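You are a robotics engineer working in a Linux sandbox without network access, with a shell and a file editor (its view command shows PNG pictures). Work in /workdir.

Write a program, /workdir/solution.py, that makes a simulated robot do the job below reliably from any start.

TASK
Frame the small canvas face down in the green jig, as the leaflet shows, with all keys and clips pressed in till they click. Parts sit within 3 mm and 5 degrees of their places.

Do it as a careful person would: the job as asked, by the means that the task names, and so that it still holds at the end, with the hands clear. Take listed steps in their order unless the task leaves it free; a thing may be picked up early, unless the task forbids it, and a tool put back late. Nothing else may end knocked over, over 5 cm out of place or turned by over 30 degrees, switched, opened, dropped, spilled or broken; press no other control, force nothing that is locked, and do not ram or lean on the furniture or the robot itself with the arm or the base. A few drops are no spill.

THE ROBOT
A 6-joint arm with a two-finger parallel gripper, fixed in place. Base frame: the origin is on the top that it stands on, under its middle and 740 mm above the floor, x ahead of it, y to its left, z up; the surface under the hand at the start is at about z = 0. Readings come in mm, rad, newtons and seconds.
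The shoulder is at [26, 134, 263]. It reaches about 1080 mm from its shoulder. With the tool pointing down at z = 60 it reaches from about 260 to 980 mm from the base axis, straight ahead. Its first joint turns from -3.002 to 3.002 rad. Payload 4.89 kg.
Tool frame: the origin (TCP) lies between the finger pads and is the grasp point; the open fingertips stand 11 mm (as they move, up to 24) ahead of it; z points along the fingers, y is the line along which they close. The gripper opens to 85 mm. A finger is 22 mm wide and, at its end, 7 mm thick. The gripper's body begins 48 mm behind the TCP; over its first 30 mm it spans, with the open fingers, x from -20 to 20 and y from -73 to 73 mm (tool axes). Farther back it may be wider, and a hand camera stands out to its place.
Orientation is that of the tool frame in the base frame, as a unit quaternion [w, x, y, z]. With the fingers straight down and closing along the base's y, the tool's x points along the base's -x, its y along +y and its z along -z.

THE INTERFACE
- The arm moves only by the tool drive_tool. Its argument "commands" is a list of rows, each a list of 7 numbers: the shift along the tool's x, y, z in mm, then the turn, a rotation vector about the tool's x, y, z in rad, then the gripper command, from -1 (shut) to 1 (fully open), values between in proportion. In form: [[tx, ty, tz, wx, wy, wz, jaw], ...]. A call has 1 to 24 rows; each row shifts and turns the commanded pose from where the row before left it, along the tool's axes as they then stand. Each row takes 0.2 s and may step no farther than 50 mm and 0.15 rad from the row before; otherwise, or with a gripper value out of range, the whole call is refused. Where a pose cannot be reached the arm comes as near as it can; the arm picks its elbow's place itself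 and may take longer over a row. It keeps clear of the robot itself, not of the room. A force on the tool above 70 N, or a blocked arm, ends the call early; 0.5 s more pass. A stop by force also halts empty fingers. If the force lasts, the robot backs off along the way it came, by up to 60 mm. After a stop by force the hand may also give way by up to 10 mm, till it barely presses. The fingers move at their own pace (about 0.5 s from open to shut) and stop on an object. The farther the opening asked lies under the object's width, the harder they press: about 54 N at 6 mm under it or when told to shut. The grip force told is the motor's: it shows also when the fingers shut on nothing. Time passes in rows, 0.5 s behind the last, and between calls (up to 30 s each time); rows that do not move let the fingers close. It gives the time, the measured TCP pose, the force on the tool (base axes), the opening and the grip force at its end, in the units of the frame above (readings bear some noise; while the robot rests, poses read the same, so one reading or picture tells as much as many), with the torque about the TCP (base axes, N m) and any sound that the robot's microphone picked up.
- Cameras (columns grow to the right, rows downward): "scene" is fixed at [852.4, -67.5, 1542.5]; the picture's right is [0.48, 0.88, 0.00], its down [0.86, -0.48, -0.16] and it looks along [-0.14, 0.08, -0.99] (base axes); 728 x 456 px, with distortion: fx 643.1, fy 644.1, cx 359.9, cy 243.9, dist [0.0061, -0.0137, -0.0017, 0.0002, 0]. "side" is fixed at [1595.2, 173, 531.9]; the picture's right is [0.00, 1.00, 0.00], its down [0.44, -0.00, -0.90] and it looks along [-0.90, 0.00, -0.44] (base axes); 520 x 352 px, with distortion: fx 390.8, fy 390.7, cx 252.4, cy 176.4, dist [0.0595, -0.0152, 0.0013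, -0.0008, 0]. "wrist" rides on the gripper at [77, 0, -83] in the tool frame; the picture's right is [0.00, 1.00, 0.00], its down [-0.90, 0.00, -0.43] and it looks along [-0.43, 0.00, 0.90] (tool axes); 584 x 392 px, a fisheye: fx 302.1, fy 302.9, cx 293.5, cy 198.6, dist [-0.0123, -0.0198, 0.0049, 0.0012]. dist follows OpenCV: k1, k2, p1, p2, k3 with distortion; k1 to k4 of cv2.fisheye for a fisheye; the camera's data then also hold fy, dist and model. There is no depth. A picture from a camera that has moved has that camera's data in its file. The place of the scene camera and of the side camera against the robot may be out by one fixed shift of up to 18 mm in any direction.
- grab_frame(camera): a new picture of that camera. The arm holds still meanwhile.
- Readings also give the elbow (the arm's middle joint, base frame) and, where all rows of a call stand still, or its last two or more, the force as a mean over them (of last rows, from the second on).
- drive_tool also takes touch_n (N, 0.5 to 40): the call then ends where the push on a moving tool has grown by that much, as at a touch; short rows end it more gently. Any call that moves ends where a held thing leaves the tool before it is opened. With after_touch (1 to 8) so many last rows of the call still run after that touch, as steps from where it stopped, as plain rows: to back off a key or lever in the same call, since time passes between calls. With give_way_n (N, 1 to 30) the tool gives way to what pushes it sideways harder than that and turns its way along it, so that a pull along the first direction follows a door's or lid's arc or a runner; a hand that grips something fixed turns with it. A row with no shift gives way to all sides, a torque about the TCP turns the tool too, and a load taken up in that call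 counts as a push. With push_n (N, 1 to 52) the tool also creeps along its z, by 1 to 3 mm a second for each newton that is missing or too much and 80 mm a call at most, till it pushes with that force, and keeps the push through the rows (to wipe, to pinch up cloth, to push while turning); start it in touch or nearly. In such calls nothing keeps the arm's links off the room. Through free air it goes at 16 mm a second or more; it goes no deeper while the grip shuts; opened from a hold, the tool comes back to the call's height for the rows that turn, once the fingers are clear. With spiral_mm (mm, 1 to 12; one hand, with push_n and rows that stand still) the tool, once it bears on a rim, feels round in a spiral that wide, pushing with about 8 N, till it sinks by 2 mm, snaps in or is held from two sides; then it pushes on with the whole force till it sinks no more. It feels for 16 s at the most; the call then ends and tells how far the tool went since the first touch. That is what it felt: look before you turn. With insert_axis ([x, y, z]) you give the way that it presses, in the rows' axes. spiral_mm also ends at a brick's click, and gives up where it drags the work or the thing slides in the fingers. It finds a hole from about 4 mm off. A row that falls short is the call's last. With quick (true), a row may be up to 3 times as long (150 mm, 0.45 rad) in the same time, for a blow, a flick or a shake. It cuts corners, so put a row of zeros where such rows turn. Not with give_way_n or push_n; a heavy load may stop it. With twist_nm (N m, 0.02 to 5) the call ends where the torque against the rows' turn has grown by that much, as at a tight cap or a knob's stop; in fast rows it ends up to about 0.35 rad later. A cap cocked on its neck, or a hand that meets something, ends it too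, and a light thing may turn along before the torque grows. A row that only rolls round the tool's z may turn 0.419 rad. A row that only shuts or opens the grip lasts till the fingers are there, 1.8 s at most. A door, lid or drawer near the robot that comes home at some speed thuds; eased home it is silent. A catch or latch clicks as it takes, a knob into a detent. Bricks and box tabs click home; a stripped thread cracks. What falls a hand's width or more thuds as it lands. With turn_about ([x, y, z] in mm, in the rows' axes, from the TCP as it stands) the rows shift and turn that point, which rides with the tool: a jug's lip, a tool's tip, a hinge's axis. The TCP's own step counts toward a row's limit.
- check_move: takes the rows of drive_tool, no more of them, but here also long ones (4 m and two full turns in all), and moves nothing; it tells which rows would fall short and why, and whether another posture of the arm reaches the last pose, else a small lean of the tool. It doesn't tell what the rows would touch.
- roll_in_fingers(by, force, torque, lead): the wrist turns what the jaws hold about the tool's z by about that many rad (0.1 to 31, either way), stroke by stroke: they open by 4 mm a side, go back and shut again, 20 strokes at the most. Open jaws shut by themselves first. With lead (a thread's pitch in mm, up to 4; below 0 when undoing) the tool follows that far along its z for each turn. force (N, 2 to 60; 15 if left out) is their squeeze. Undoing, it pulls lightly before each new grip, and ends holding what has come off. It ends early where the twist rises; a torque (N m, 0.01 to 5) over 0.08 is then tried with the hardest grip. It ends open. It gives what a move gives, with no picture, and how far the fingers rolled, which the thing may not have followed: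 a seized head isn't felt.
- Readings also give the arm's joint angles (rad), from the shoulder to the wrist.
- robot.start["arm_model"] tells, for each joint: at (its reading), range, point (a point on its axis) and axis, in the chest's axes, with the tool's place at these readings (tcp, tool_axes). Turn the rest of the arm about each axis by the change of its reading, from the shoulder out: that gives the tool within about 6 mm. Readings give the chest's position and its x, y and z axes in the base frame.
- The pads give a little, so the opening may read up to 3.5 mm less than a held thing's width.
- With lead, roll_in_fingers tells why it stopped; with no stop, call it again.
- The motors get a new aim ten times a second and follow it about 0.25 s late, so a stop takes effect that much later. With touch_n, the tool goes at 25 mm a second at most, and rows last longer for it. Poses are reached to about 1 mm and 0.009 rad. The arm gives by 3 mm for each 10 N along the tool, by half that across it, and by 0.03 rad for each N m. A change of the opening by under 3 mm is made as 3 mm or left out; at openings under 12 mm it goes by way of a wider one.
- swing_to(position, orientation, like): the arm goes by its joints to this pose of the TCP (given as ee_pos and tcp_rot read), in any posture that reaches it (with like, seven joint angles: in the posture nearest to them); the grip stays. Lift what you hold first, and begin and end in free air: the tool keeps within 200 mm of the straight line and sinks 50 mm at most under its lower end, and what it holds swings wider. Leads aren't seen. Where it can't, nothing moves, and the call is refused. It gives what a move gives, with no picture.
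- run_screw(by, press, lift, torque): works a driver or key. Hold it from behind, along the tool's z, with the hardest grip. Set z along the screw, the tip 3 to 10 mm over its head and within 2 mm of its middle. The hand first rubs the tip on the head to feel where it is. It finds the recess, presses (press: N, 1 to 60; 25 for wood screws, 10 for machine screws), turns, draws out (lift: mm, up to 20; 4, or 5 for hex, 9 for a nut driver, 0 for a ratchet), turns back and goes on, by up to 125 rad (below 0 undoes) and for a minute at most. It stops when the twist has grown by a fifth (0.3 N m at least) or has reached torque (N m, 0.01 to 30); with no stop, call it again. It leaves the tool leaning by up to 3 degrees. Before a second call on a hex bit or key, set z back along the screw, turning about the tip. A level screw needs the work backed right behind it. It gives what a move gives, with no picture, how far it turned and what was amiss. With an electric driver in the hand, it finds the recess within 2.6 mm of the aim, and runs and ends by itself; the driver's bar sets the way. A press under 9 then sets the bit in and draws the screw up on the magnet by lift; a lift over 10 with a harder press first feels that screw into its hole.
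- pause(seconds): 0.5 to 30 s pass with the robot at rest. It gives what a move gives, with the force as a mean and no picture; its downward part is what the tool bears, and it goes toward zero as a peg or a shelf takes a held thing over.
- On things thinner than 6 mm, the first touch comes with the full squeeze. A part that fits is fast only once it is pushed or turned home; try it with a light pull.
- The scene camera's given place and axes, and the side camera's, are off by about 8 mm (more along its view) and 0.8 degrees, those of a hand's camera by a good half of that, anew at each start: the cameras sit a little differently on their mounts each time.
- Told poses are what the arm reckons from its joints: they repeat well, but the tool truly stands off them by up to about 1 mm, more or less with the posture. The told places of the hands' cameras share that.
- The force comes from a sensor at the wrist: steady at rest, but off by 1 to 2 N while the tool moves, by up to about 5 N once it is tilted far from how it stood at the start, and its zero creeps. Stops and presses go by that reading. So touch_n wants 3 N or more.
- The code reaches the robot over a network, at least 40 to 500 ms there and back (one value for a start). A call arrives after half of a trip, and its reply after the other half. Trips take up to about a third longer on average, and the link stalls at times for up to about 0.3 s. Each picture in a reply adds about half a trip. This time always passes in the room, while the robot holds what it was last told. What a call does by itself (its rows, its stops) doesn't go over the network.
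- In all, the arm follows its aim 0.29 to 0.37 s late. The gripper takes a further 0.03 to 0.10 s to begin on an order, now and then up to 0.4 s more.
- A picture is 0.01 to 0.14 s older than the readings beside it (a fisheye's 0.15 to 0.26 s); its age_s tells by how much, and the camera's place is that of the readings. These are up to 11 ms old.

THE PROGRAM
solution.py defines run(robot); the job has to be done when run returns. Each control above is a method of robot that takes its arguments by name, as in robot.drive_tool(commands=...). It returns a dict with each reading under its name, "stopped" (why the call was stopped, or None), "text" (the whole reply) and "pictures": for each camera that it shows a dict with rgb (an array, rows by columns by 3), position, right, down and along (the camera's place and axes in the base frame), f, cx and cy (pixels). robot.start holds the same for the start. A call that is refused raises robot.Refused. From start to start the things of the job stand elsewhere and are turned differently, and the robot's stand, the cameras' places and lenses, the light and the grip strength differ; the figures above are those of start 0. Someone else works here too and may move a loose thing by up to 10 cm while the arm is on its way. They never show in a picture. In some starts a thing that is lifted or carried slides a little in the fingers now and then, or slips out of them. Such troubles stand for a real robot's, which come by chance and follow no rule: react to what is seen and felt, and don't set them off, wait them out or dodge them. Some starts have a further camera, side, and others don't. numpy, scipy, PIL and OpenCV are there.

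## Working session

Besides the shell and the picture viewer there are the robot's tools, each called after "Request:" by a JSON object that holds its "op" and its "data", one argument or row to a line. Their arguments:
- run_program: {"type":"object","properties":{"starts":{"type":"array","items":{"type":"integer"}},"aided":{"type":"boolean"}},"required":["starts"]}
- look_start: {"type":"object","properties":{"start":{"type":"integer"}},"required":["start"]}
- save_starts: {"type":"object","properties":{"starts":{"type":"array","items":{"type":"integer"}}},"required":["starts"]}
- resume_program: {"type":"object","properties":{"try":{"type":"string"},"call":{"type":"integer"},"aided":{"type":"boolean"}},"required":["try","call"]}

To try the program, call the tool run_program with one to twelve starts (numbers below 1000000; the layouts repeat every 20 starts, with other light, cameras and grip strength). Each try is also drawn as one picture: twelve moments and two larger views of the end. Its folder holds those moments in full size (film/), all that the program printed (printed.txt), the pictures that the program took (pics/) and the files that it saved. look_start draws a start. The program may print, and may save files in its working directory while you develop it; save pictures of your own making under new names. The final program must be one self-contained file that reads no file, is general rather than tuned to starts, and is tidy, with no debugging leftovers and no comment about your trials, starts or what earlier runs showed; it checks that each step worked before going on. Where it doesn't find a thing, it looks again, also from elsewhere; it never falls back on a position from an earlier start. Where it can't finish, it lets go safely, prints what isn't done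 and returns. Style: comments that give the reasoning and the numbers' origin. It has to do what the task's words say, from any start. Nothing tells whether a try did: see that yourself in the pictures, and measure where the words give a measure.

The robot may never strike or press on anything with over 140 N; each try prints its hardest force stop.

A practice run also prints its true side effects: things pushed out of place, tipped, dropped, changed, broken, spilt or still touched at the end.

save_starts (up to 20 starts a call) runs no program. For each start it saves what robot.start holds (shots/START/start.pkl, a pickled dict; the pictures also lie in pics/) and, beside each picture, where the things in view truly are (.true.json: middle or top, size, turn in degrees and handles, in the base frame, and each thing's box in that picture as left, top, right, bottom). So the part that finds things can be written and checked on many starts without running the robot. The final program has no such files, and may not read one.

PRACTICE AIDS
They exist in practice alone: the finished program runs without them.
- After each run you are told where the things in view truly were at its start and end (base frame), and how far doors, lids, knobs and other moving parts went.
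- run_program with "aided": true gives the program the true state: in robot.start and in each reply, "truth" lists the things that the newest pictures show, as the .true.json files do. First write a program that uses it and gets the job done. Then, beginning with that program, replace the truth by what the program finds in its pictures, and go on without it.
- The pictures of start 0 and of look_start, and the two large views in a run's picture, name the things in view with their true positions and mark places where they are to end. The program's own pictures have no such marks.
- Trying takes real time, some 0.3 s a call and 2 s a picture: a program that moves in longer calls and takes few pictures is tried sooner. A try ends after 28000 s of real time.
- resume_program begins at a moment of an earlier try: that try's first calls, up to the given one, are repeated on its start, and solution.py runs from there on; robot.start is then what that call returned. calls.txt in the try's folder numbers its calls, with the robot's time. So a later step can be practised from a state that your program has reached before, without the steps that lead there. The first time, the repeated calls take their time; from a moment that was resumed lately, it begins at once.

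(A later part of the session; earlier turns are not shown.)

```bash
cd /workdir && ls -la . src dev && wc -l src/*.py && cat src/p1_geometry.py src/p2_arm.py
```

```text
.:
total 96
drwxr-xr-x  9 agent agent  4096 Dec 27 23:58 .
drwxr-xr-x 22 root  root   4096 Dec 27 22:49 ..
drwxr-xr-x  2 agent agent  4096 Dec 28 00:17 dev
drwxr-xr-x  2 agent agent  4096 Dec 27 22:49 pics
drwxr-xr-x 16 agent agent  4096 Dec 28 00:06 runs
drwxr-xr-x 21 agent agent  4096 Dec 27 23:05 shots
-rw-r--r--  1 agent agent 58892 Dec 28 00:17 solution.py
drwxr-xr-x  2 agent agent  4096 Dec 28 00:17 src
drwxr-xr-x  3 agent agent  4096 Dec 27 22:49 start0
drwxr-xr-x  2 agent agent  4096 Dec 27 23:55 view

dev:
total 140
drwxr-xr-x 2 agent agent 4096 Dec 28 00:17 .
drwxr-xr-x 9 agent agent 4096 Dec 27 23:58 ..
-rw-r--r-- 1 agent agent 4879 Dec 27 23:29 base.py
-rw-r--r-- 1 agent agent  176 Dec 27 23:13 c0.npy
-rw-r--r-- 1 agent agent  176 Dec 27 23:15 c1.npy
-rw-r--r-- 1 agent agent  176 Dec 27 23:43 c5.npy
-rw-r--r-- 1 agent agent 2409 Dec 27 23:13 calib0.py
-rw-r--r-- 1 agent agent 3650 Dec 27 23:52 clipfit0.py
-rw-r--r-- 1 agent agent  857 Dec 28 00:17 devlog.py
-rw-r--r-- 1 agent agent 4844 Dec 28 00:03 dims.py
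-rw-r--r-- 1 agent agent 1169 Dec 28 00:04 dims2.py
-rw-r--r-- 1 agent agent 3551 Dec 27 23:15 edge0.py
-rw-r--r-- 1 agent agent 1911 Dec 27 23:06 ex1.py
-rw-r--r-- 1 agent agent 3915 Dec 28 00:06 ex10.py
-rw-r--r-- 1 agent agent  620 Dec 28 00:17 ex11.py
-rw-r--r-- 1 agent agent 2056 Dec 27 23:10 ex2.py
-rw-r--r-- 1 agent agent 1257 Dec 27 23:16 ex3.py
-rw-r--r-- 1 agent agent 1340 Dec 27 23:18 ex4.py
-rw-r--r-- 1 agent agent 2547 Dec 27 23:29 ex5.py
-rw-r--r-- 1 agent agent 1353 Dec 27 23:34 ex6.py
-rw-r--r-- 1 agent agent 1380 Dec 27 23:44 ex7.py
-rw-r--r-- 1 agent agent 1010 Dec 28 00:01 ex8.py
-rw-r--r-- 1 agent agent  905 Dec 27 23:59 ex9.py
-rw-r--r-- 1 agent agent 2047 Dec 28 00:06 exlib.py
-rw-r--r-- 1 agent agent  512 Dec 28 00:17 fake.py
-rw-r--r-- 1 agent agent 1718 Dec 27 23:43 fit5.py
-rw-r--r-- 1 agent agent 1444 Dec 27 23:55 jigs.pkl
-rw-r--r-- 1 agent agent 3016 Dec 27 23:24 kin0.py
-rw-r--r-- 1 agent agent 2295 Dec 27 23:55 lay.py
-rw-r--r-- 1 agent agent  180 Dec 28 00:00 lib.py
-rw-r--r-- 1 agent agent  720 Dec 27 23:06 mont.py
-rw-r--r-- 1 agent agent 1180 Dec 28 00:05 small0.py
-rw-r--r-- 1 agent agent 1549 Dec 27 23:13 undist.py

src:
total 76
drwxr-xr-x 2 agent agent  4096 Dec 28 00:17 .
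drwxr-xr-x 9 agent agent  4096 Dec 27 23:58 ..
-rw-r--r-- 1 agent agent  3314 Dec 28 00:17 p1_geometry.py
-rw-r--r-- 1 agent agent  8688 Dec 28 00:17 p2_arm.py
-rw-r--r-- 1 agent agent  8410 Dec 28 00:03 p3_camera.py
-rw-r--r-- 1 agent agent 11056 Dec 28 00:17 p4_parts.py
-rw-r--r-- 1 agent agent 11263 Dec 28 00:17 p5_finding.py
-rw-r--r-- 1 agent agent 14684 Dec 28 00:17 p6_bench.py
  108 src/p1_geometry.py
  169 src/p2_arm.py
  158 src/p3_camera.py
  199 src/p4_parts.py
  203 src/p5_finding.py
  281 src/p6_bench.py
 1118 total
import math

import cv2
import numpy as np
from scipy.ndimage import map_coordinates
from scipy.spatial.transform import Rotation

rad = math.radians
inv = np.linalg.inv
norm = np.linalg.norm
UP = np.array([0.0, 0.0, 1.0])


class Failed(Exception):
    """A step did not work; the part is looked for anew and the step is tried again."""


# ----------------------------------------------------------------------------------------
# Poses: 4 x 4 matrices, in mm and rad
# ----------------------------------------------------------------------------------------

def shift(x=0.0, y=0.0, z=0.0):
    pose = np.eye(4)
    pose[:3, 3] = x, y, z
    return pose


def turn(x=0.0, y=0.0, z=0.0):
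    pose = np.eye(4)
    pose[:3, :3] = cv2.Rodrigues(np.array([x, y, z], float))[0]
    return pose


def level(point, yaw):
    return shift(*point) @ turn(z=yaw)


def moved(pose, point):
    """The same attitude at another point."""
    return shift(*(point - pose[:3, 3])) @ pose


def raised(pose, height):
    return shift(z=height) @ pose


def apply(pose, points):
    return np.asarray(points, float) @ pose[:3, :3].T + pose[:3, 3]


def yaw_of(pose):
    return math.atan2(pose[1, 0], pose[0, 0])


def turn_between(a, b):
    """Rotation vector, in base axes, that takes attitude a to attitude b."""
    return Rotation.from_matrix(b[:3, :3] @ a[:3, :3].T).as_rotvec()


def distance(a, b):
    return norm(a[:3, 3] - b[:3, 3])


def lattice(*axes):
    return np.stack(np.meshgrid(*axes, indexing="ij"), -1).reshape(-1, len(axes)).astype(float)


def between(a, b, count, long_way=False):
    """Poses after a, up to b. The turn about the vertical is kept apart from the tilt, so
    that a level load stays level and the wrist can be sent round either way."""
    _, _, z, w = Rotation.from_matrix(b[:3, :3] @ a[:3, :3].T).as_quat()
    yaw = (2 * math.atan2(z, w) + math.pi) % math.tau - math.pi
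    tilt = turn_between(a, turn(z=-yaw) @ b)
    if long_way:
        yaw -= math.copysign(math.tau, yaw)
    t = np.arange(1, count + 1)[:, None] / count
    poses = np.tile(np.eye(4), (count, 1, 1))
    turns = Rotation.from_rotvec(t * yaw * UP) * Rotation.from_rotvec(t * tilt)
    poses[:, :3, :3] = turns.as_matrix() @ a[:3, :3]
    poses[:, :3, 3] = a[:3, 3] + t * (b[:3, 3] - a[:3, 3])
    return poses


def line(a, b, step=45.0, angle=0.13, long_way=False):
    """Rows from a to b; the defaults keep under the drive's 50 mm and 0.15 rad a row."""
    sweep = 8 * norm(turn_between(a, between(a, b, 8, long_way)[0]))
    count = max(1, math.ceil(distance(a, b) / step), math.ceil(sweep / angle))
    return between(a, b, count, long_way)


class Box:
    """Something the hand must keep clear of."""

    def __init__(self, pose, low, high):
        self.pose = pose @ shift(*np.add(low, high) / 2)
        self.half = np.subtract(high, low) / 2

    def gap(self, points):
        """Signed distance of points from the box."""
        d = np.abs((points - self.pose[:3, 3]) @ self.pose[:3, :3]) - self.half
        outside = np.maximum(d, 0)
        return np.sqrt(np.einsum("...i,...i", outside, outside)) + np.minimum(d.max(-1), 0)

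    def points(self, spacing):
        axes = [np.linspace(-h, h, 1 + math.ceil(2 * h / spacing)) for h in self.half]
        return apply(self.pose, lattice(*axes))


# ----------------------------------------------------------------------------------------
# The arm: where its links go for a tool pose, and driving it
# ----------------------------------------------------------------------------------------

# Link lengths and joint ranges as robot.start["arm_model"] tells them; the ranges are
# taken in by about 0.1 rad, the elbow's by more, as a stretched arm follows badly.
SHOULDER = np.array([60.0, 0.0, 263.0])
UPPER_ARM, FOREARM, SIDE_OFFSET, WRIST_LINK, TOOL_LENGTH = 425.0, 392.0, 134.0, 100.0, 242.0
JOINT_LOW = np.array([-2.85, -1.55, 0.22, -1.05, 0.25, -2.85])
JOINT_HIGH = np.array([2.85, 1.85, 2.73, 4.65, 2.89, 2.85])
HAND_CAMERA = np.array([77.0, 0.0, -83.0])
FINGERS_DOWN = turn(y=math.pi)
GIVE = 0.3  # mm a newton, along the tool


def finger_reach(opening):
    """How far the fingertips stand ahead of the TCP; the linkage swings them on an arc."""
    return float(np.interp(opening, [20, 30, 40, 55, 70, 85], [24, 23.3, 22.4, 20.1, 16.3, 11]))


def hand_pose(point, yaw, lean=0.0):
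    """Fingers down with the camera looking along yaw; lean tips the fingers that way."""
    return level(point, yaw) @ FINGERS_DOWN @ turn(y=-lean)


def posture(poses):
    """Joint angles (NaN out of reach), and balls [centre, radius] that fill the links."""
    x, y, z, tcp = (poses[:, :3, k] for k in range(4))
    wrist = tcp - TOOL_LENGTH * z
    to = wrist - SHOULDER
    with np.errstate(invalid="ignore"):
        swing = np.arctan2(to[:, 1], to[:, 0]) - np.arcsin(SIDE_OFFSET / norm(to[:, :2], axis=1))
        ahead = np.stack([np.cos(swing), np.sin(swing), 0 * swing], 1)
        left = np.cross(UP, ahead)
        link = np.cross(z, left)
        link /= norm(link, axis=1, keepdims=True)
        knuckle = wrist - WRIST_LINK * link
        r, h = np.sum((knuckle - SHOULDER) * ahead, 1), knuckle[:, 2] - SHOULDER[2]
        bend = np.arccos((r * r + h * h - UPPER_ARM ** 2 - FOREARM ** 2) / (2 * UPPER_ARM * FOREARM))
        lift = np.arctan2(r, h) - np.arctan2(FOREARM * np.sin(bend), UPPER_ARM + FOREARM * np.cos(bend))
        joints = np.stack([swing, lift, bend, lift + bend + np.arctan2(link[:, 2], np.sum(link * ahead, 1)),
                           np.arccos(np.sum(z * left, 1)),
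                           np.arctan2(np.sum(y * link, 1), -np.sum(x * link, 1))], 1)
    upper = UPPER_ARM * (ahead * np.sin(lift)[:, None] + UP * np.cos(lift)[:, None])
    root, elbow = SHOULDER + 138 * left, SHOULDER + upper
    # Housings and tubes as measured on the arm: ends, radius, number of balls.
    tubes = [(root - 50 * left, root + 20 * left, 60, 3), (root, root + upper, 48, 15),
             (elbow + 27 * left, elbow + 147 * left, 55, 4), (elbow, knuckle - 127 * left, 40, 12),
             (knuckle - 140 * left, knuckle, 42, 5), (knuckle, wrist + 10 * link, 42, 4),
             (wrist - 20 * z, tcp - 150 * z, 42, 4)]
    centres = np.concatenate([a[:, None] + np.linspace(0, 1, n)[:, None] * (b - a)[:, None]
                              for a, b, _, n in tubes], 1)
    return joints, centres, np.concatenate([[radius] * n for _, _, radius, n in tubes])


def in_range(joints):
    """Swung to the left, the elbow may not go back: the robot's mast stands there."""
    at_mast = (joints[:, 0] > 0.45) & (joints[:, 1] < -0.2)
    return np.all((joints > JOINT_LOW) & (joints < JOINT_HIGH), 1) & ~at_mast


def finger_points(opening):
    """Points on both fingers: 22 mm wide, 7 thick at the end and 13 from 5 mm behind it."""
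    tip = finger_reach(opening)
    section = [(0, 0), (7, 0), (13, 6), (0, 10), (13, 16), (0, 24), (14, 28), (0, 37), (18, 40)]
    return np.array([(x, side * (opening / 2 + out), tip - back) for side in (-1, 1)
                     for x in (-11, -4, 4, 11) for out, back in section])


def hand_balls(opening):
    """Fingers, linkage, body and camera as balls [centre, radius] in the tool frame."""
    knuckle = 38 + 0.2 * opening
    balls = [(0, side * y, z, r) for side in (-1, 1) for y, z, r in
             ((opening / 2 + 12, finger_reach(opening) - 50, 15), (knuckle, -55, 20), (knuckle - 5, -80, 20))]
    balls += [(0, 0, -65, 24), (0, 0, -100, 38), (0, 0, -130, 40), (-38, 0, -130, 22),
              (45, 0, -110, 25), (82, 0, -98, 30)]
    return np.vstack([np.c_[finger_points(opening), np.zeros(72)], balls])


class Arm:
    """Drives the tool through absolute poses. Rows are steps from the last commanded pose,
    so that pose is kept track of in `aim`."""

    def __init__(self, robot):
        self.robot = robot
        self.clicks = 0
        self.read(robot.start)
        self.aim = self.pose
        self.opening = min(self.width, 85.0)

    def read(self, reply):
        w, x, y, z = reply["tcp_rot"]
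        self.pose = shift(*reply["ee_pos"])
        self.pose[:3, :3] = Rotation.from_quat([x, y, z, w]).as_matrix()
        self.force = np.array(reply.get("mean force", reply["wrist_force"]), float)
        self.moment = np.array(reply["moment"], float)
        self.width = reply["gripper_width"]
        self.clicks += any(word in str(reply.get("heard")) for word in ("snap", "click"))
        self.stopped = reply["stopped"] or ""

    def rows(self, poses):
        steps = inv(np.concatenate([self.aim[None], poses[:-1]])) @ poses
        turns = Rotation.from_matrix(steps[:, :3, :3]).as_rotvec()
        return np.c_[steps[:, :3, 3], turns, np.full(len(poses), self.opening / 42.5 - 1)].tolist()

    def follow(self, poses, **guard):
        """Drives through the poses. True if a touch that was asked for ended the move."""
        for chunk in np.array_split(np.asarray(poses), math.ceil(len(poses) / 24)):
            self.read(self.robot.drive_tool(commands=self.rows(chunk), **guard))
            self.aim = chunk[-1]
            if "as much as was asked" in self.stopped:
                # A touch leaves the attitude as it was commanded on the way.
                nearest = chunk[norm(chunk[:, :3, 3] - self.pose[:3, 3], axis=1).argmin()]
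                self.aim = moved(nearest, self.pose[:3, 3])
                return True
            # Beyond the arm's give, a miss means that a row fell short.
            short = (distance(self.aim, self.pose) > 8 + GIVE * norm(self.force)
                     or norm(turn_between(self.aim, self.pose)) > 0.06)
            if self.stopped or short:
                self.aim = self.pose
                raise Failed(self.stopped.split(".")[0] or "the arm fell short")
        return False

    def move(self, pose, step=45.0, angle=0.13, **guard):
        return self.follow(line(self.aim, pose, step, angle), **guard)

    def nudge(self, offset, step=45.0, **guard):
        return self.move(shift(*offset) @ self.aim, step, **guard)

    def rest(self, rows=2):
        self.follow([self.aim] * rows)

    def rezero(self):
        """In free air the readings show where the commanded pose is, to the joints' play."""
        if distance(self.aim, self.pose) > 1.2:
            self.aim = moved(self.aim, self.pose[:3, 3])
        if norm(turn_between(self.aim, self.pose)) > 0.01:
            self.aim = moved(self.pose, self.aim[:3, 3])

    def settle(self, pose, tolerance=0.3, step=10.0):
        """Closes the loop on the readings: a single move only gets within about 1 mm."""
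        for gain in (1.0, 0.8, 0.8, 0.8, 0.8):
            miss, twist = pose[:3, 3] - self.pose[:3, 3], turn_between(self.pose, pose)
            if norm(miss) < tolerance and norm(twist) < 0.005:
                return
            self.move(moved(turn(*gain * twist) @ self.aim, self.aim[:3, 3] + gain * miss), step, 0.06)

    def grip(self, opening):
        if opening != self.opening:
            self.opening = float(opening)
            self.follow([self.aim])

    def push(self, force, spiral=None):
        """Presses straight down with a force; with a spiral it feels round for a hole first."""
        down = -self.aim[2, :3]
        feel = {"spiral_mm": spiral, "insert_axis": down.tolist()} if spiral else {}
        self.read(self.robot.drive_tool(commands=self.rows(np.array([self.aim] * 3)), push_n=force, **feel))
        # Unless the call was stopped, the command lies deeper than the tool by the arm's give.
        self.aim = self.pose if self.stopped else moved(self.aim, self.pose[:3, 3] - GIVE * self.force[2] * UP)

    def can_follow(self, poses):
        """Asks the robot whether its own body is in the way."""
        few = np.asarray(poses)[np.unique(np.linspace(0, len(poses) - 1, 24).round().astype(int))]
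        try:
            return "short" not in self.robot.check_move(commands=self.rows(few))["text"]
        except self.robot.Refused:
            return False
```

```bash
cd /workdir && cat src/p3_camera.py src/p4_parts.py
```

```text
# ----------------------------------------------------------------------------------------
# Pictures
# ----------------------------------------------------------------------------------------

def wiggle(x):
    """A small change of pose: three shifts, then three turns."""
    return shift(*x[:3]) @ turn(*x[3:6])


class View:
    """One picture with its camera. `mount` corrects the told place of the camera."""

    def __init__(self, picture, mount=np.eye(4), balance=1.0):
        self.rgb = picture["rgb"].astype(np.float32) * np.float32(balance)
        self.told = np.eye(4)
        self.told[:3] = np.column_stack([picture[k] for k in ("right", "down", "along", "position")])
        self.pose = self.told @ mount
        self.focal = np.array([picture["f"], picture.get("fy", picture["f"])])
        self.middle = np.array([picture["cx"], picture["cy"]])
        self.bend = picture.get("dist", np.zeros(5))
        self.fisheye = picture.get("model") == "fisheye"
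        rows, columns = np.indices(self.rgb.shape[:2])
        # The fisheye's picture fades to black a little over 1 rad from its axis.
        self.usable = (np.hypot(columns - self.middle[0], rows - self.middle[1])
                       < 1.02 * self.focal[0]).astype(np.uint8)
        self.usable[:3] = self.usable[-3:] = self.usable[:, :3] = self.usable[:, -3:] = 0

    def project(self, points, pose=None):
        pose = self.pose if pose is None else pose
        p = (points - pose[:3, 3]) @ pose[:3, :3]
        off, k = np.hypot(p[..., 0], p[..., 1]) + 1e-9, self.bend
        angle = np.minimum(np.arctan2(off, p[..., 2]), 1.4)
        if self.fisheye:
            a = angle * angle
            radius = angle * (1 + a * (k[0] + a * (k[1] + a * (k[2] + a * k[3]))))
        else:
            radius = np.tan(angle)  # the fixed camera only gives first guesses
        return self.middle + self.focal * p[..., :2] * (radius / off)[..., None]

    def scale(self, point):
        """Pixels to the mm at a point."""
        return self.focal[0] / norm(point - self.pose[:3, 3])

    def hide(self, points):
        hull = cv2.convexHull(self.project(points).round().astype(np.int32))
        cv2.fillConvexPoly(self.usable, hull, 0)
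        cv2.polylines(self.usable, [hull], True, 0, 7)

    def hide_hand(self, tool, opening):
        fingers = finger_points(opening)
        for side in (-1, 1):
            self.hide(apply(tool, fingers[side * fingers[:, 1] > 0]))
            linkage = lattice([-18, 18], side * np.array([opening / 2 + 3, opening / 2 + 32]),
                              [finger_reach(opening) - 37, -60])
            self.hide(apply(tool, linkage))
        self.hide(apply(tool, lattice([-20, 20], [-60, 60], [-48, -60])))

    def shows(self, pixels):
        column, row = np.moveaxis(pixels.round().astype(int), -1, 0)
        return self.usable[row.clip(0, len(self.usable) - 1), column.clip(0, self.usable.shape[1] - 1)] > 0

    def channel(self, mix):
        return self.rgb @ np.float32(mix)

    def from_above(self, image, points):
        """The image as it lies on a grid of points, and where that is in view."""
        pixels = self.project(points).astype(np.float32)
        return cv2.remap(image, pixels[..., 0], pixels[..., 1], cv2.INTER_LINEAR), self.shows(pixels)


def ground_grid(pose, size, cell):
    """Points of a grid round a pose; columns run along its x, rows along its y."""
    x, y = (np.arange(-round(s / 2 / cell), round(s / 2 / cell) + 1) * cell for s in size)
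    return apply(pose, np.dstack([*np.meshgrid(x, y), np.zeros((len(y), len(x)))]))


class Outline:
    """Edges of a thing's flat faces, as points with their outward directions. The face is
    the brighter side of each edge in the colour mix. `holes` are dark within."""

    def __init__(self, mix, faces, holes=(), spacing=8.0):
        self.mix, self.faces, self.holes = mix, faces, holes
        points, outward = [], []
        for corners, sign in [(f, 1) for f in faces] + [(h, -1) for h in holes]:
            corners = np.asarray(corners, float)
            following = np.roll(corners, -1, 0)
            normal = np.cross(corners, following).sum(0)
            for a, b in zip(corners, following):
                count = max(1, round(norm(b - a) / min(spacing, max(2.5, norm(b - a) / 4))))
                out = np.cross(b - a, normal) * sign
                points += [a + (b - a) * t for t in np.linspace(0, 1, count + 2)[1:-1]]
                outward += [out / norm(out)] * count
        self.points, self.outward = np.array(points), np.array(outward)


def find_edges(view, image, points, outward, along, reach):
    """For points on a model's edges: the picture's edges within `reach` mm of them.
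    Returns the places, the edges' normals, and which points were seen and found."""
    pixels = view.project(points)
    tangent = view.project(points + 0.5 * along) - pixels
    normal = tangent[:, ::-1] * [1, -1] / norm(tangent, axis=1, keepdims=True)
    stride = np.sum(normal * (view.project(points + outward) - pixels), 1)
    normal *= np.sign(stride)[:, None]
    span = np.clip(np.abs(stride) * reach, 1.5, 30.0)
    steps = np.arange(-math.ceil(span.max()) - 2, math.ceil(span.max()) + 2.1, 0.5)
    probes = pixels[:, None] + normal[:, None] * steps[:, None]
    profile = map_coordinates(image, [probes[..., 1], probes[..., 0]], order=1, mode="nearest")
    drop = profile[:, :-4] - profile[:, 4:]  # over 2 pixels
    steps = steps[2:-2]
    peak = (drop >= np.roll(drop, 1, 1)) & (drop > np.roll(drop, -1, 1)) & (np.abs(steps) <= span[:, None])
    best = np.argmax(peak * drop * (1 - 0.4 * (steps / span[:, None]) ** 2).clip(0), 1).clip(1, len(steps) - 2)
    index = np.arange(len(points))
    before, top, after = (drop[index, best + k] for k in (-1, 0, 1))
    offset = steps[best] + 0.25 * (before - after) / np.minimum(before - 2 * top + after, -1e-6)
    seen = view.shows(pixels)
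    places = pixels + normal * offset.clip(-31, 31)[:, None]
    # An edge must drop by a sixth of the bright side, which grain and wood figure do not.
    found = seen & peak[index, best] & (top > 0.16 * profile[index, best] + 3) & view.shows(places)
    return places, normal, seen, found


def fit_outline(outline, pose, views, leeway, reaches=(6, 3, 1.5, 1.5), mount_leeway=None):
    """Moves a pose till the outline lies on the edges in the views. `leeway` is how far each
    of its six freedoms is expected to be off; `mount_leeway` frees the camera's mount too.
    Returns the pose, the share of the visible edge points that agree, and the mount's change."""
    spread = np.r_[leeway, np.zeros(6) if mount_leeway is None else mount_leeway]
    free = np.flatnonzero(spread)
    images = [cv2.GaussianBlur(view.channel(outline.mix), (0, 0), 0.7) for view in views]
    x, share = np.zeros(12), 0.0
    for reach in reaches:
        now, mount = pose @ wiggle(x), wiggle(x[6:])
        points, outward = apply(now, outline.points), outline.outward @ now[:3, :3].T
        edges = []
        for view, image in zip(views, images):
            kept, view.pose = view.pose, view.pose @ mount
            edges.append(find_edges(view, image, points, outward, np.cross(now[:3, 2], outward), reach))
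            view.pose = kept

        def misses(x):
            points, mount = apply(pose @ wiggle(x), outline.points), wiggle(x[6:])
            return np.concatenate([np.sum((view.project(points[found], view.pose @ mount) - places[found])
                                          * normal[found], 1)
                                   for view, (places, normal, _, found) in zip(views, edges)])

        miss = misses(x)
        if len(miss) < 8:
            return pose, 0.0, np.eye(4)
        slopes = np.column_stack([(misses(x + 0.01 * spread[k] * np.eye(12)[k]) - miss) / 0.01 for k in free])
        step = np.zeros(len(free))
        for width in np.geomspace(max(0.5, reach), 0.4, 8):  # outliers lose weight bit by bit
            weight = 4 / (1 + ((miss + slopes @ step) / width) ** 2) / (1 + width ** 2)
            step = -np.linalg.solve(slopes.T * weight @ slopes + np.eye(len(free)),
                                    slopes.T * weight @ miss + x[free] / spread[free])
        x[free] += step * spread[free]
        share = np.sum(np.abs(misses(x)) < 1.2) / sum(seen.sum() for _, _, seen, _ in edges)
    return pose @ wiggle(x), share, wiggle(x[6:])


# ----------------------------------------------------------------------------------------
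# The things: sizes in mm, measured with the hand camera and the jaws
# ----------------------------------------------------------------------------------------

# Colour mixes (red, green, blue) in which a material stands out from its surroundings.
WOOD = (1.0, -0.7, 1.0)    # brass and the green plate come out as dark as the bench
WHITE = (0.0, 0.0, 1.0)    # wood and brass have little blue
BRASS = (0.3, 0.7, -1.0)   # grey and white come out near zero

# The jig is screwed to the bench; in its axes (x along it, y to the back) the top spans this.
BENCH_MIDDLE, BENCH_HALF = np.array([0.0, 125.0]), np.array([600.0, 350.0])
PLATE_TOP, BLOCK_TOP = 12.0, 22.2
MOULDING_WIDTH, MOULDING_HEIGHT, LIP_WIDTH, LIP_HEIGHT = 34.0, 24.0, 7.0, 6.0
FRAME_LENGTH, FRAME_WIDTH = 310.0, 250.0
FRAME_TOP = PLATE_TOP + MOULDING_HEIGHT
HOLE_OFFSET = 2.0  # the clip's hole lies so far inward of a moulding's middle line
KEY_HEIGHT, CANVAS_HEIGHT, CROSSBAR_WIDTH, STRETCHER_WIDTH = 16.0, 18.0, 22.0, 28.0
KNOB_WIDTH, KNOB_TOP, TAB_THICKNESS, PIN_LENGTH = 14.0, 12.0, 1.6, 10.0
# The leaflet's origin is the middle of its front edge; BOARD has y up its face.
BOARD = shift(z=2.0) @ turn(x=rad(60))
BOARD_WIDTH, BOARD_LENGTH, FOOT_DEPTH = 420.0, 303.0, 193.0


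def at_height(corners, z):
    return np.c_[corners, np.full(len(corners), z)]


def rectangle(x0, x1, y0, y1, z):
    return at_height([(x0, y0), (x1, y0), (x1, y1), (x0, y1)], z)


def circle(x, y, radius, z, sides=10):
    angles = np.arange(sides) * math.tau / sides
    return at_height(np.c_[x + radius * np.cos(angles), y + radius * np.sin(angles)], z)


def moulding_outline(length):
    """Origin under the middle of the body, y toward the lip. Each mitre has half a dovetail
    slot, 10.4 deep, that widens from 7.6 to 15."""
    middle = np.array([length / 2 - 17, 0.0])
    along, into = np.array([-1, 1]) / math.sqrt(2), np.array([-1, -1]) / math.sqrt(2)
    end = np.array([(length / 2, -17), middle - 3.8 * along, middle - 7.5 * along + 10.4 * into,
                    middle + 7.5 * along + 10.4 * into, middle + 3.8 * along, (length / 2 - 34, 17)])
    return Outline(WOOD, [at_height(np.vstack([end, end[::-1] * [-1, 1]]), MOULDING_HEIGHT)],
                   [circle(0, HOLE_OFFSET, 3.4, MOULDING_HEIGHT)])


BLOCK = np.array([(155.8, 125.8), (105.8, 125.8), (105.8, 143.4), (173.4, 143.4), (173.4, 75.8), (155.8, 75.8)])
JIG = Outline(WOOD, [at_height(BLOCK * corner, BLOCK_TOP) for corner in lattice([-1, 1], [-1, 1])])
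MOULDINGS = {length: moulding_outline(length) for length in (FRAME_LENGTH, FRAME_WIDTH)}
HOLDER = Outline(WOOD, [rectangle(-105, 105, -25, 25, 16)], [circle(x, 0, 3.7, 16) for x in (-75, -25, 25, 75)])
CANVAS = Outline(WHITE, [rectangle(-120, 120, -90, 90, CANVAS_HEIGHT)])
LEAFLET = Outline(WHITE, [rectangle(-BOARD_WIDTH / 2, BOARD_WIDTH / 2, 0, BOARD_LENGTH, 0)], spacing=15)
SLOT = Outline(WOOD, [], [at_height([(10.4, -7.5), (10.4, 7.5), (0, 3.8), (-10.4, 7.5), (-10.4, -7.5), (0, -3.8)], 0)])
HOLE = Outline(WOOD, [], [circle(0, 0, 3.4, 0, 16)])


class Solid:
    """A small part made of convex prisms, to be drawn and compared with pictures. Each
    prism comes with an anchor; drawing the far anchors first hides what should be hidden."""

    def __init__(self, mix, prisms, attitudes):
        self.mix, self.attitudes = mix, attitudes
        self.anchors = np.array([anchor for _, _, _, anchor in prisms], float)
        self.corners, self.faces, normals = np.zeros((0, 3)), [], []
        for k, (base, z0, z1, _) in enumerate(prisms):
            base, n, first = np.asarray(base, float)[:, :2], len(base), len(self.corners)
            self.corners = np.vstack([self.corners, at_height(base, z0), at_height(base, z1)])
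            faces = [np.arange(n), n + np.arange(n)]
            faces += [np.array([i, (i + 1) % n, n + (i + 1) % n, n + i]) for i in range(n)]
            self.faces += [(k, first + face) for face in faces]
            sides = np.cross(at_height(np.roll(base, -1, 0) - base, 0), UP)
            normals += [-UP, UP, *(sides / norm(sides, axis=1, keepdims=True))]
        self.normals = np.array(normals)
        self.on_face = self.corners[[face[0] for _, face in self.faces]]
        self.middle = (self.corners.min(0) + self.corners.max(0)) / 2

    def resting(self, attitude, point):
        """The pose with its middle over a point and its lowest corner at that point's height."""
        corners = apply(attitude, self.corners - self.middle)
        return shift(*point) @ shift(z=-corners[:, 2].min()) @ attitude @ shift(*-self.middle)

    def draw(self, view, pose, origin, size):
        """Two layers for a square of the picture: cover, and light from above."""
        eye = apply(inv(pose), view.pose[:3, 3])
        pixels = (((view.project(apply(pose, self.corners)) - origin) * 3 + 1) * 16).round().astype(np.int32)
        light = (self.normals @ pose[2, :3]).clip(0) * 255
        facing = np.sum((eye - self.on_face) * self.normals, 1) > 0
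        layers = np.zeros((3 * size, 3 * size, 2), np.uint8)
        for prism in np.argsort(-norm(self.anchors - eye, axis=1)):
            for (k, face), shown, shade in zip(self.faces, facing, light):
                if k == prism and shown:
                    cv2.fillConvexPoly(layers, pixels[face], (255, shade), shift=4)
        small = cv2.resize(layers, (size, size), interpolation=cv2.INTER_AREA)
        return cv2.GaussianBlur(small.astype(np.float32) / 255, (0, 0), 1.1)


# The key's origin is its middle, x its long axis. It stands, lies on a side or is on end.
KEY = Solid(WHITE, [([(0, -3.6), (10, -7.2), (10, 7.2), (0, 3.6)], -8, 8, (5, 0, 0)),
                    ([(0, 3.6), (-10, 7.2), (-10, -7.2), (0, -3.6)], -8, 8, (-5, 0, 0))],
            [np.eye(4), turn(x=math.pi / 2), turn(y=math.pi / 2)])
# The clip's origin is on its pin, under the tab; x runs along the tab, z toward the knob.
# It lies on either side, leans on something, stands on its knob, or on its pin and tab.
CLIP = Solid(BRASS, [(circle(0, 0, 2.8, 0, 12), -PIN_LENGTH, 0, (0, 0, -0.8)),
                     (rectangle(-7, 27, -7, 7, 0), 0, TAB_THICKNESS, (0, 0, 0.8)),
                     (circle(0, 0, KNOB_WIDTH / 2, 0, 16), TAB_THICKNESS, KNOB_TOP, (0, 0, 2.4))],
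             [turn(x=rad(a)) for a in (90, -90, 125, -125, 55, -55, 180)] + [turn(y=rad(22))])


class Patch:
    """The square of a picture round a small part, in that part's colour mix."""

    def __init__(self, view, solid, point, radius):
        self.view, self.solid = view, solid
        self.size = 2 * math.ceil(radius * view.scale(point)) + 1
        self.origin = view.project(point).round() - self.size // 2
        pixels = self.origin + np.dstack(np.meshgrid(np.arange(self.size), np.arange(self.size)))
        image = cv2.GaussianBlur(view.channel(solid.mix), (0, 0), 0.7)
        self.image = cv2.remap(image, pixels.astype(np.float32), None, cv2.INTER_NEAREST)
        self.usable = view.shows(pixels)
        # What is darker than the ground says nothing: shadows, or white for a brass part.
        self.ground = np.median(self.image[self.usable]) if self.usable.any() else 0.0
        self.image = np.where(self.usable, np.maximum(self.image - self.ground, 0), 0).astype(np.float32)

    def draw(self, pose):
        return self.solid.draw(self.view, pose, self.origin, self.size)

    def near(self, pose, margin=4.0):
        """The pixels on and just round the part, so that its neighbours do not count."""
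        cover = (self.draw(pose)[..., 0] < 0.3).astype(np.uint8)
        return self.usable & (cv2.distanceTransform(cover, cv2.DIST_L2, 3) < margin * self.view.scale(pose[:3, 3]))

    def misses(self, pose, pixels):
        """What the drawing leaves unexplained; the squares sum to 1 where it explains nothing."""
        wanted = self.image[pixels] - self.image[pixels].mean()
        layers = self.draw(pose)[pixels]
        layers = layers - layers.mean(0)
        weights = np.linalg.solve(layers.T @ layers + 1e-3 * np.eye(2), layers.T @ wanted)
        if weights.sum() < 0:
            weights *= 0
        return (wanted - layers @ weights) / (norm(wanted) + 1e-6)


def fit_solid(solid, pose, views, leeway, rounds=6):
    """Moves a pose, about the part's middle and along the base axes, till the drawing matches
    the views. Returns it with the share of the contrast that it explains."""
    centre = apply(pose, solid.middle)
    patches = [Patch(view, solid, centre, 28) for view in views]
    spread, free = np.array(leeway, float), np.flatnonzero(leeway)
    probe = np.array([0.35, 0.35, 0.35, 0.03, 0.03, 0.03])  # about a pixel's worth each

    def placed(x):
        return shift(*centre) @ wiggle(x) @ shift(*-centre) @ pose

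    x, match = np.zeros(6), 0.0
    for _ in range(rounds):
        areas = [(patch, patch.near(placed(x))) for patch in patches]
        areas = [(patch, pixels) for patch, pixels in areas if pixels.sum() > 40]
        if not areas:
            return pose, 0.0

        def misses(x):
            return np.concatenate([patch.misses(placed(x), pixels) for patch, pixels in areas])

        miss = misses(x)
        match = 1 - miss @ miss / len(areas)
        slopes = np.column_stack([(misses(x + d) - misses(x - d)) / 2 for d in np.diag(probe)[free]])
        prior = 0.03 * probe[free] / spread[free]
        step = -np.linalg.solve(slopes.T @ slopes + np.diag(prior ** 2),
                                slopes.T @ miss + prior ** 2 * x[free] / probe[free])
        x[free] += (1.3 * step).clip(-5, 5) * probe[free]
        if np.abs(step).max() < 0.15:
            break
    return placed(x), match


def search_solid(solid, point, view, attitudes, reach=12.0, keep=4):
    """Tries each attitude at each turn near a point of the ground: [(match, pose)], best first."""
    centre = point + 8 * UP
    wide = Patch(view, solid, centre, 22 + reach)
    margin = round(reach * view.scale(centre))
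    along_ground = inv((view.project(centre + np.eye(3)[:2]) - view.project(centre)).T)
    found = []
    for attitude in attitudes:
        tries = []
        for yaw in np.arange(0, math.tau, rad(15)):
            pose = solid.resting(turn(z=yaw) @ attitude, point)
            layers = solid.draw(view, pose, wide.origin + margin, wide.size - 2 * margin)
            # Bright on the lit faces, dark in a band round them, nothing asked farther out.
            look = layers[..., 1] + 0.15 * layers[..., 0]
            look -= cv2.GaussianBlur(look, (0, 0), 3 * view.scale(centre))
            _, score, _, spot = cv2.minMaxLoc(cv2.matchTemplate(wide.image, look / norm(look), cv2.TM_CCORR))
            tries.append((score, shift(*along_ground @ (np.array(spot) - margin)) @ pose))
        found += sorted(tries, key=lambda t: -t[0])[:2]
    found.sort(key=lambda t: -t[0])
    fits = [fit_solid(solid, pose, [view], (3, 3, 0, 0, 0, 0.3), 4)[::-1] for _, pose in found[:keep]]
    return sorted(fits, key=lambda t: -t[0])
```

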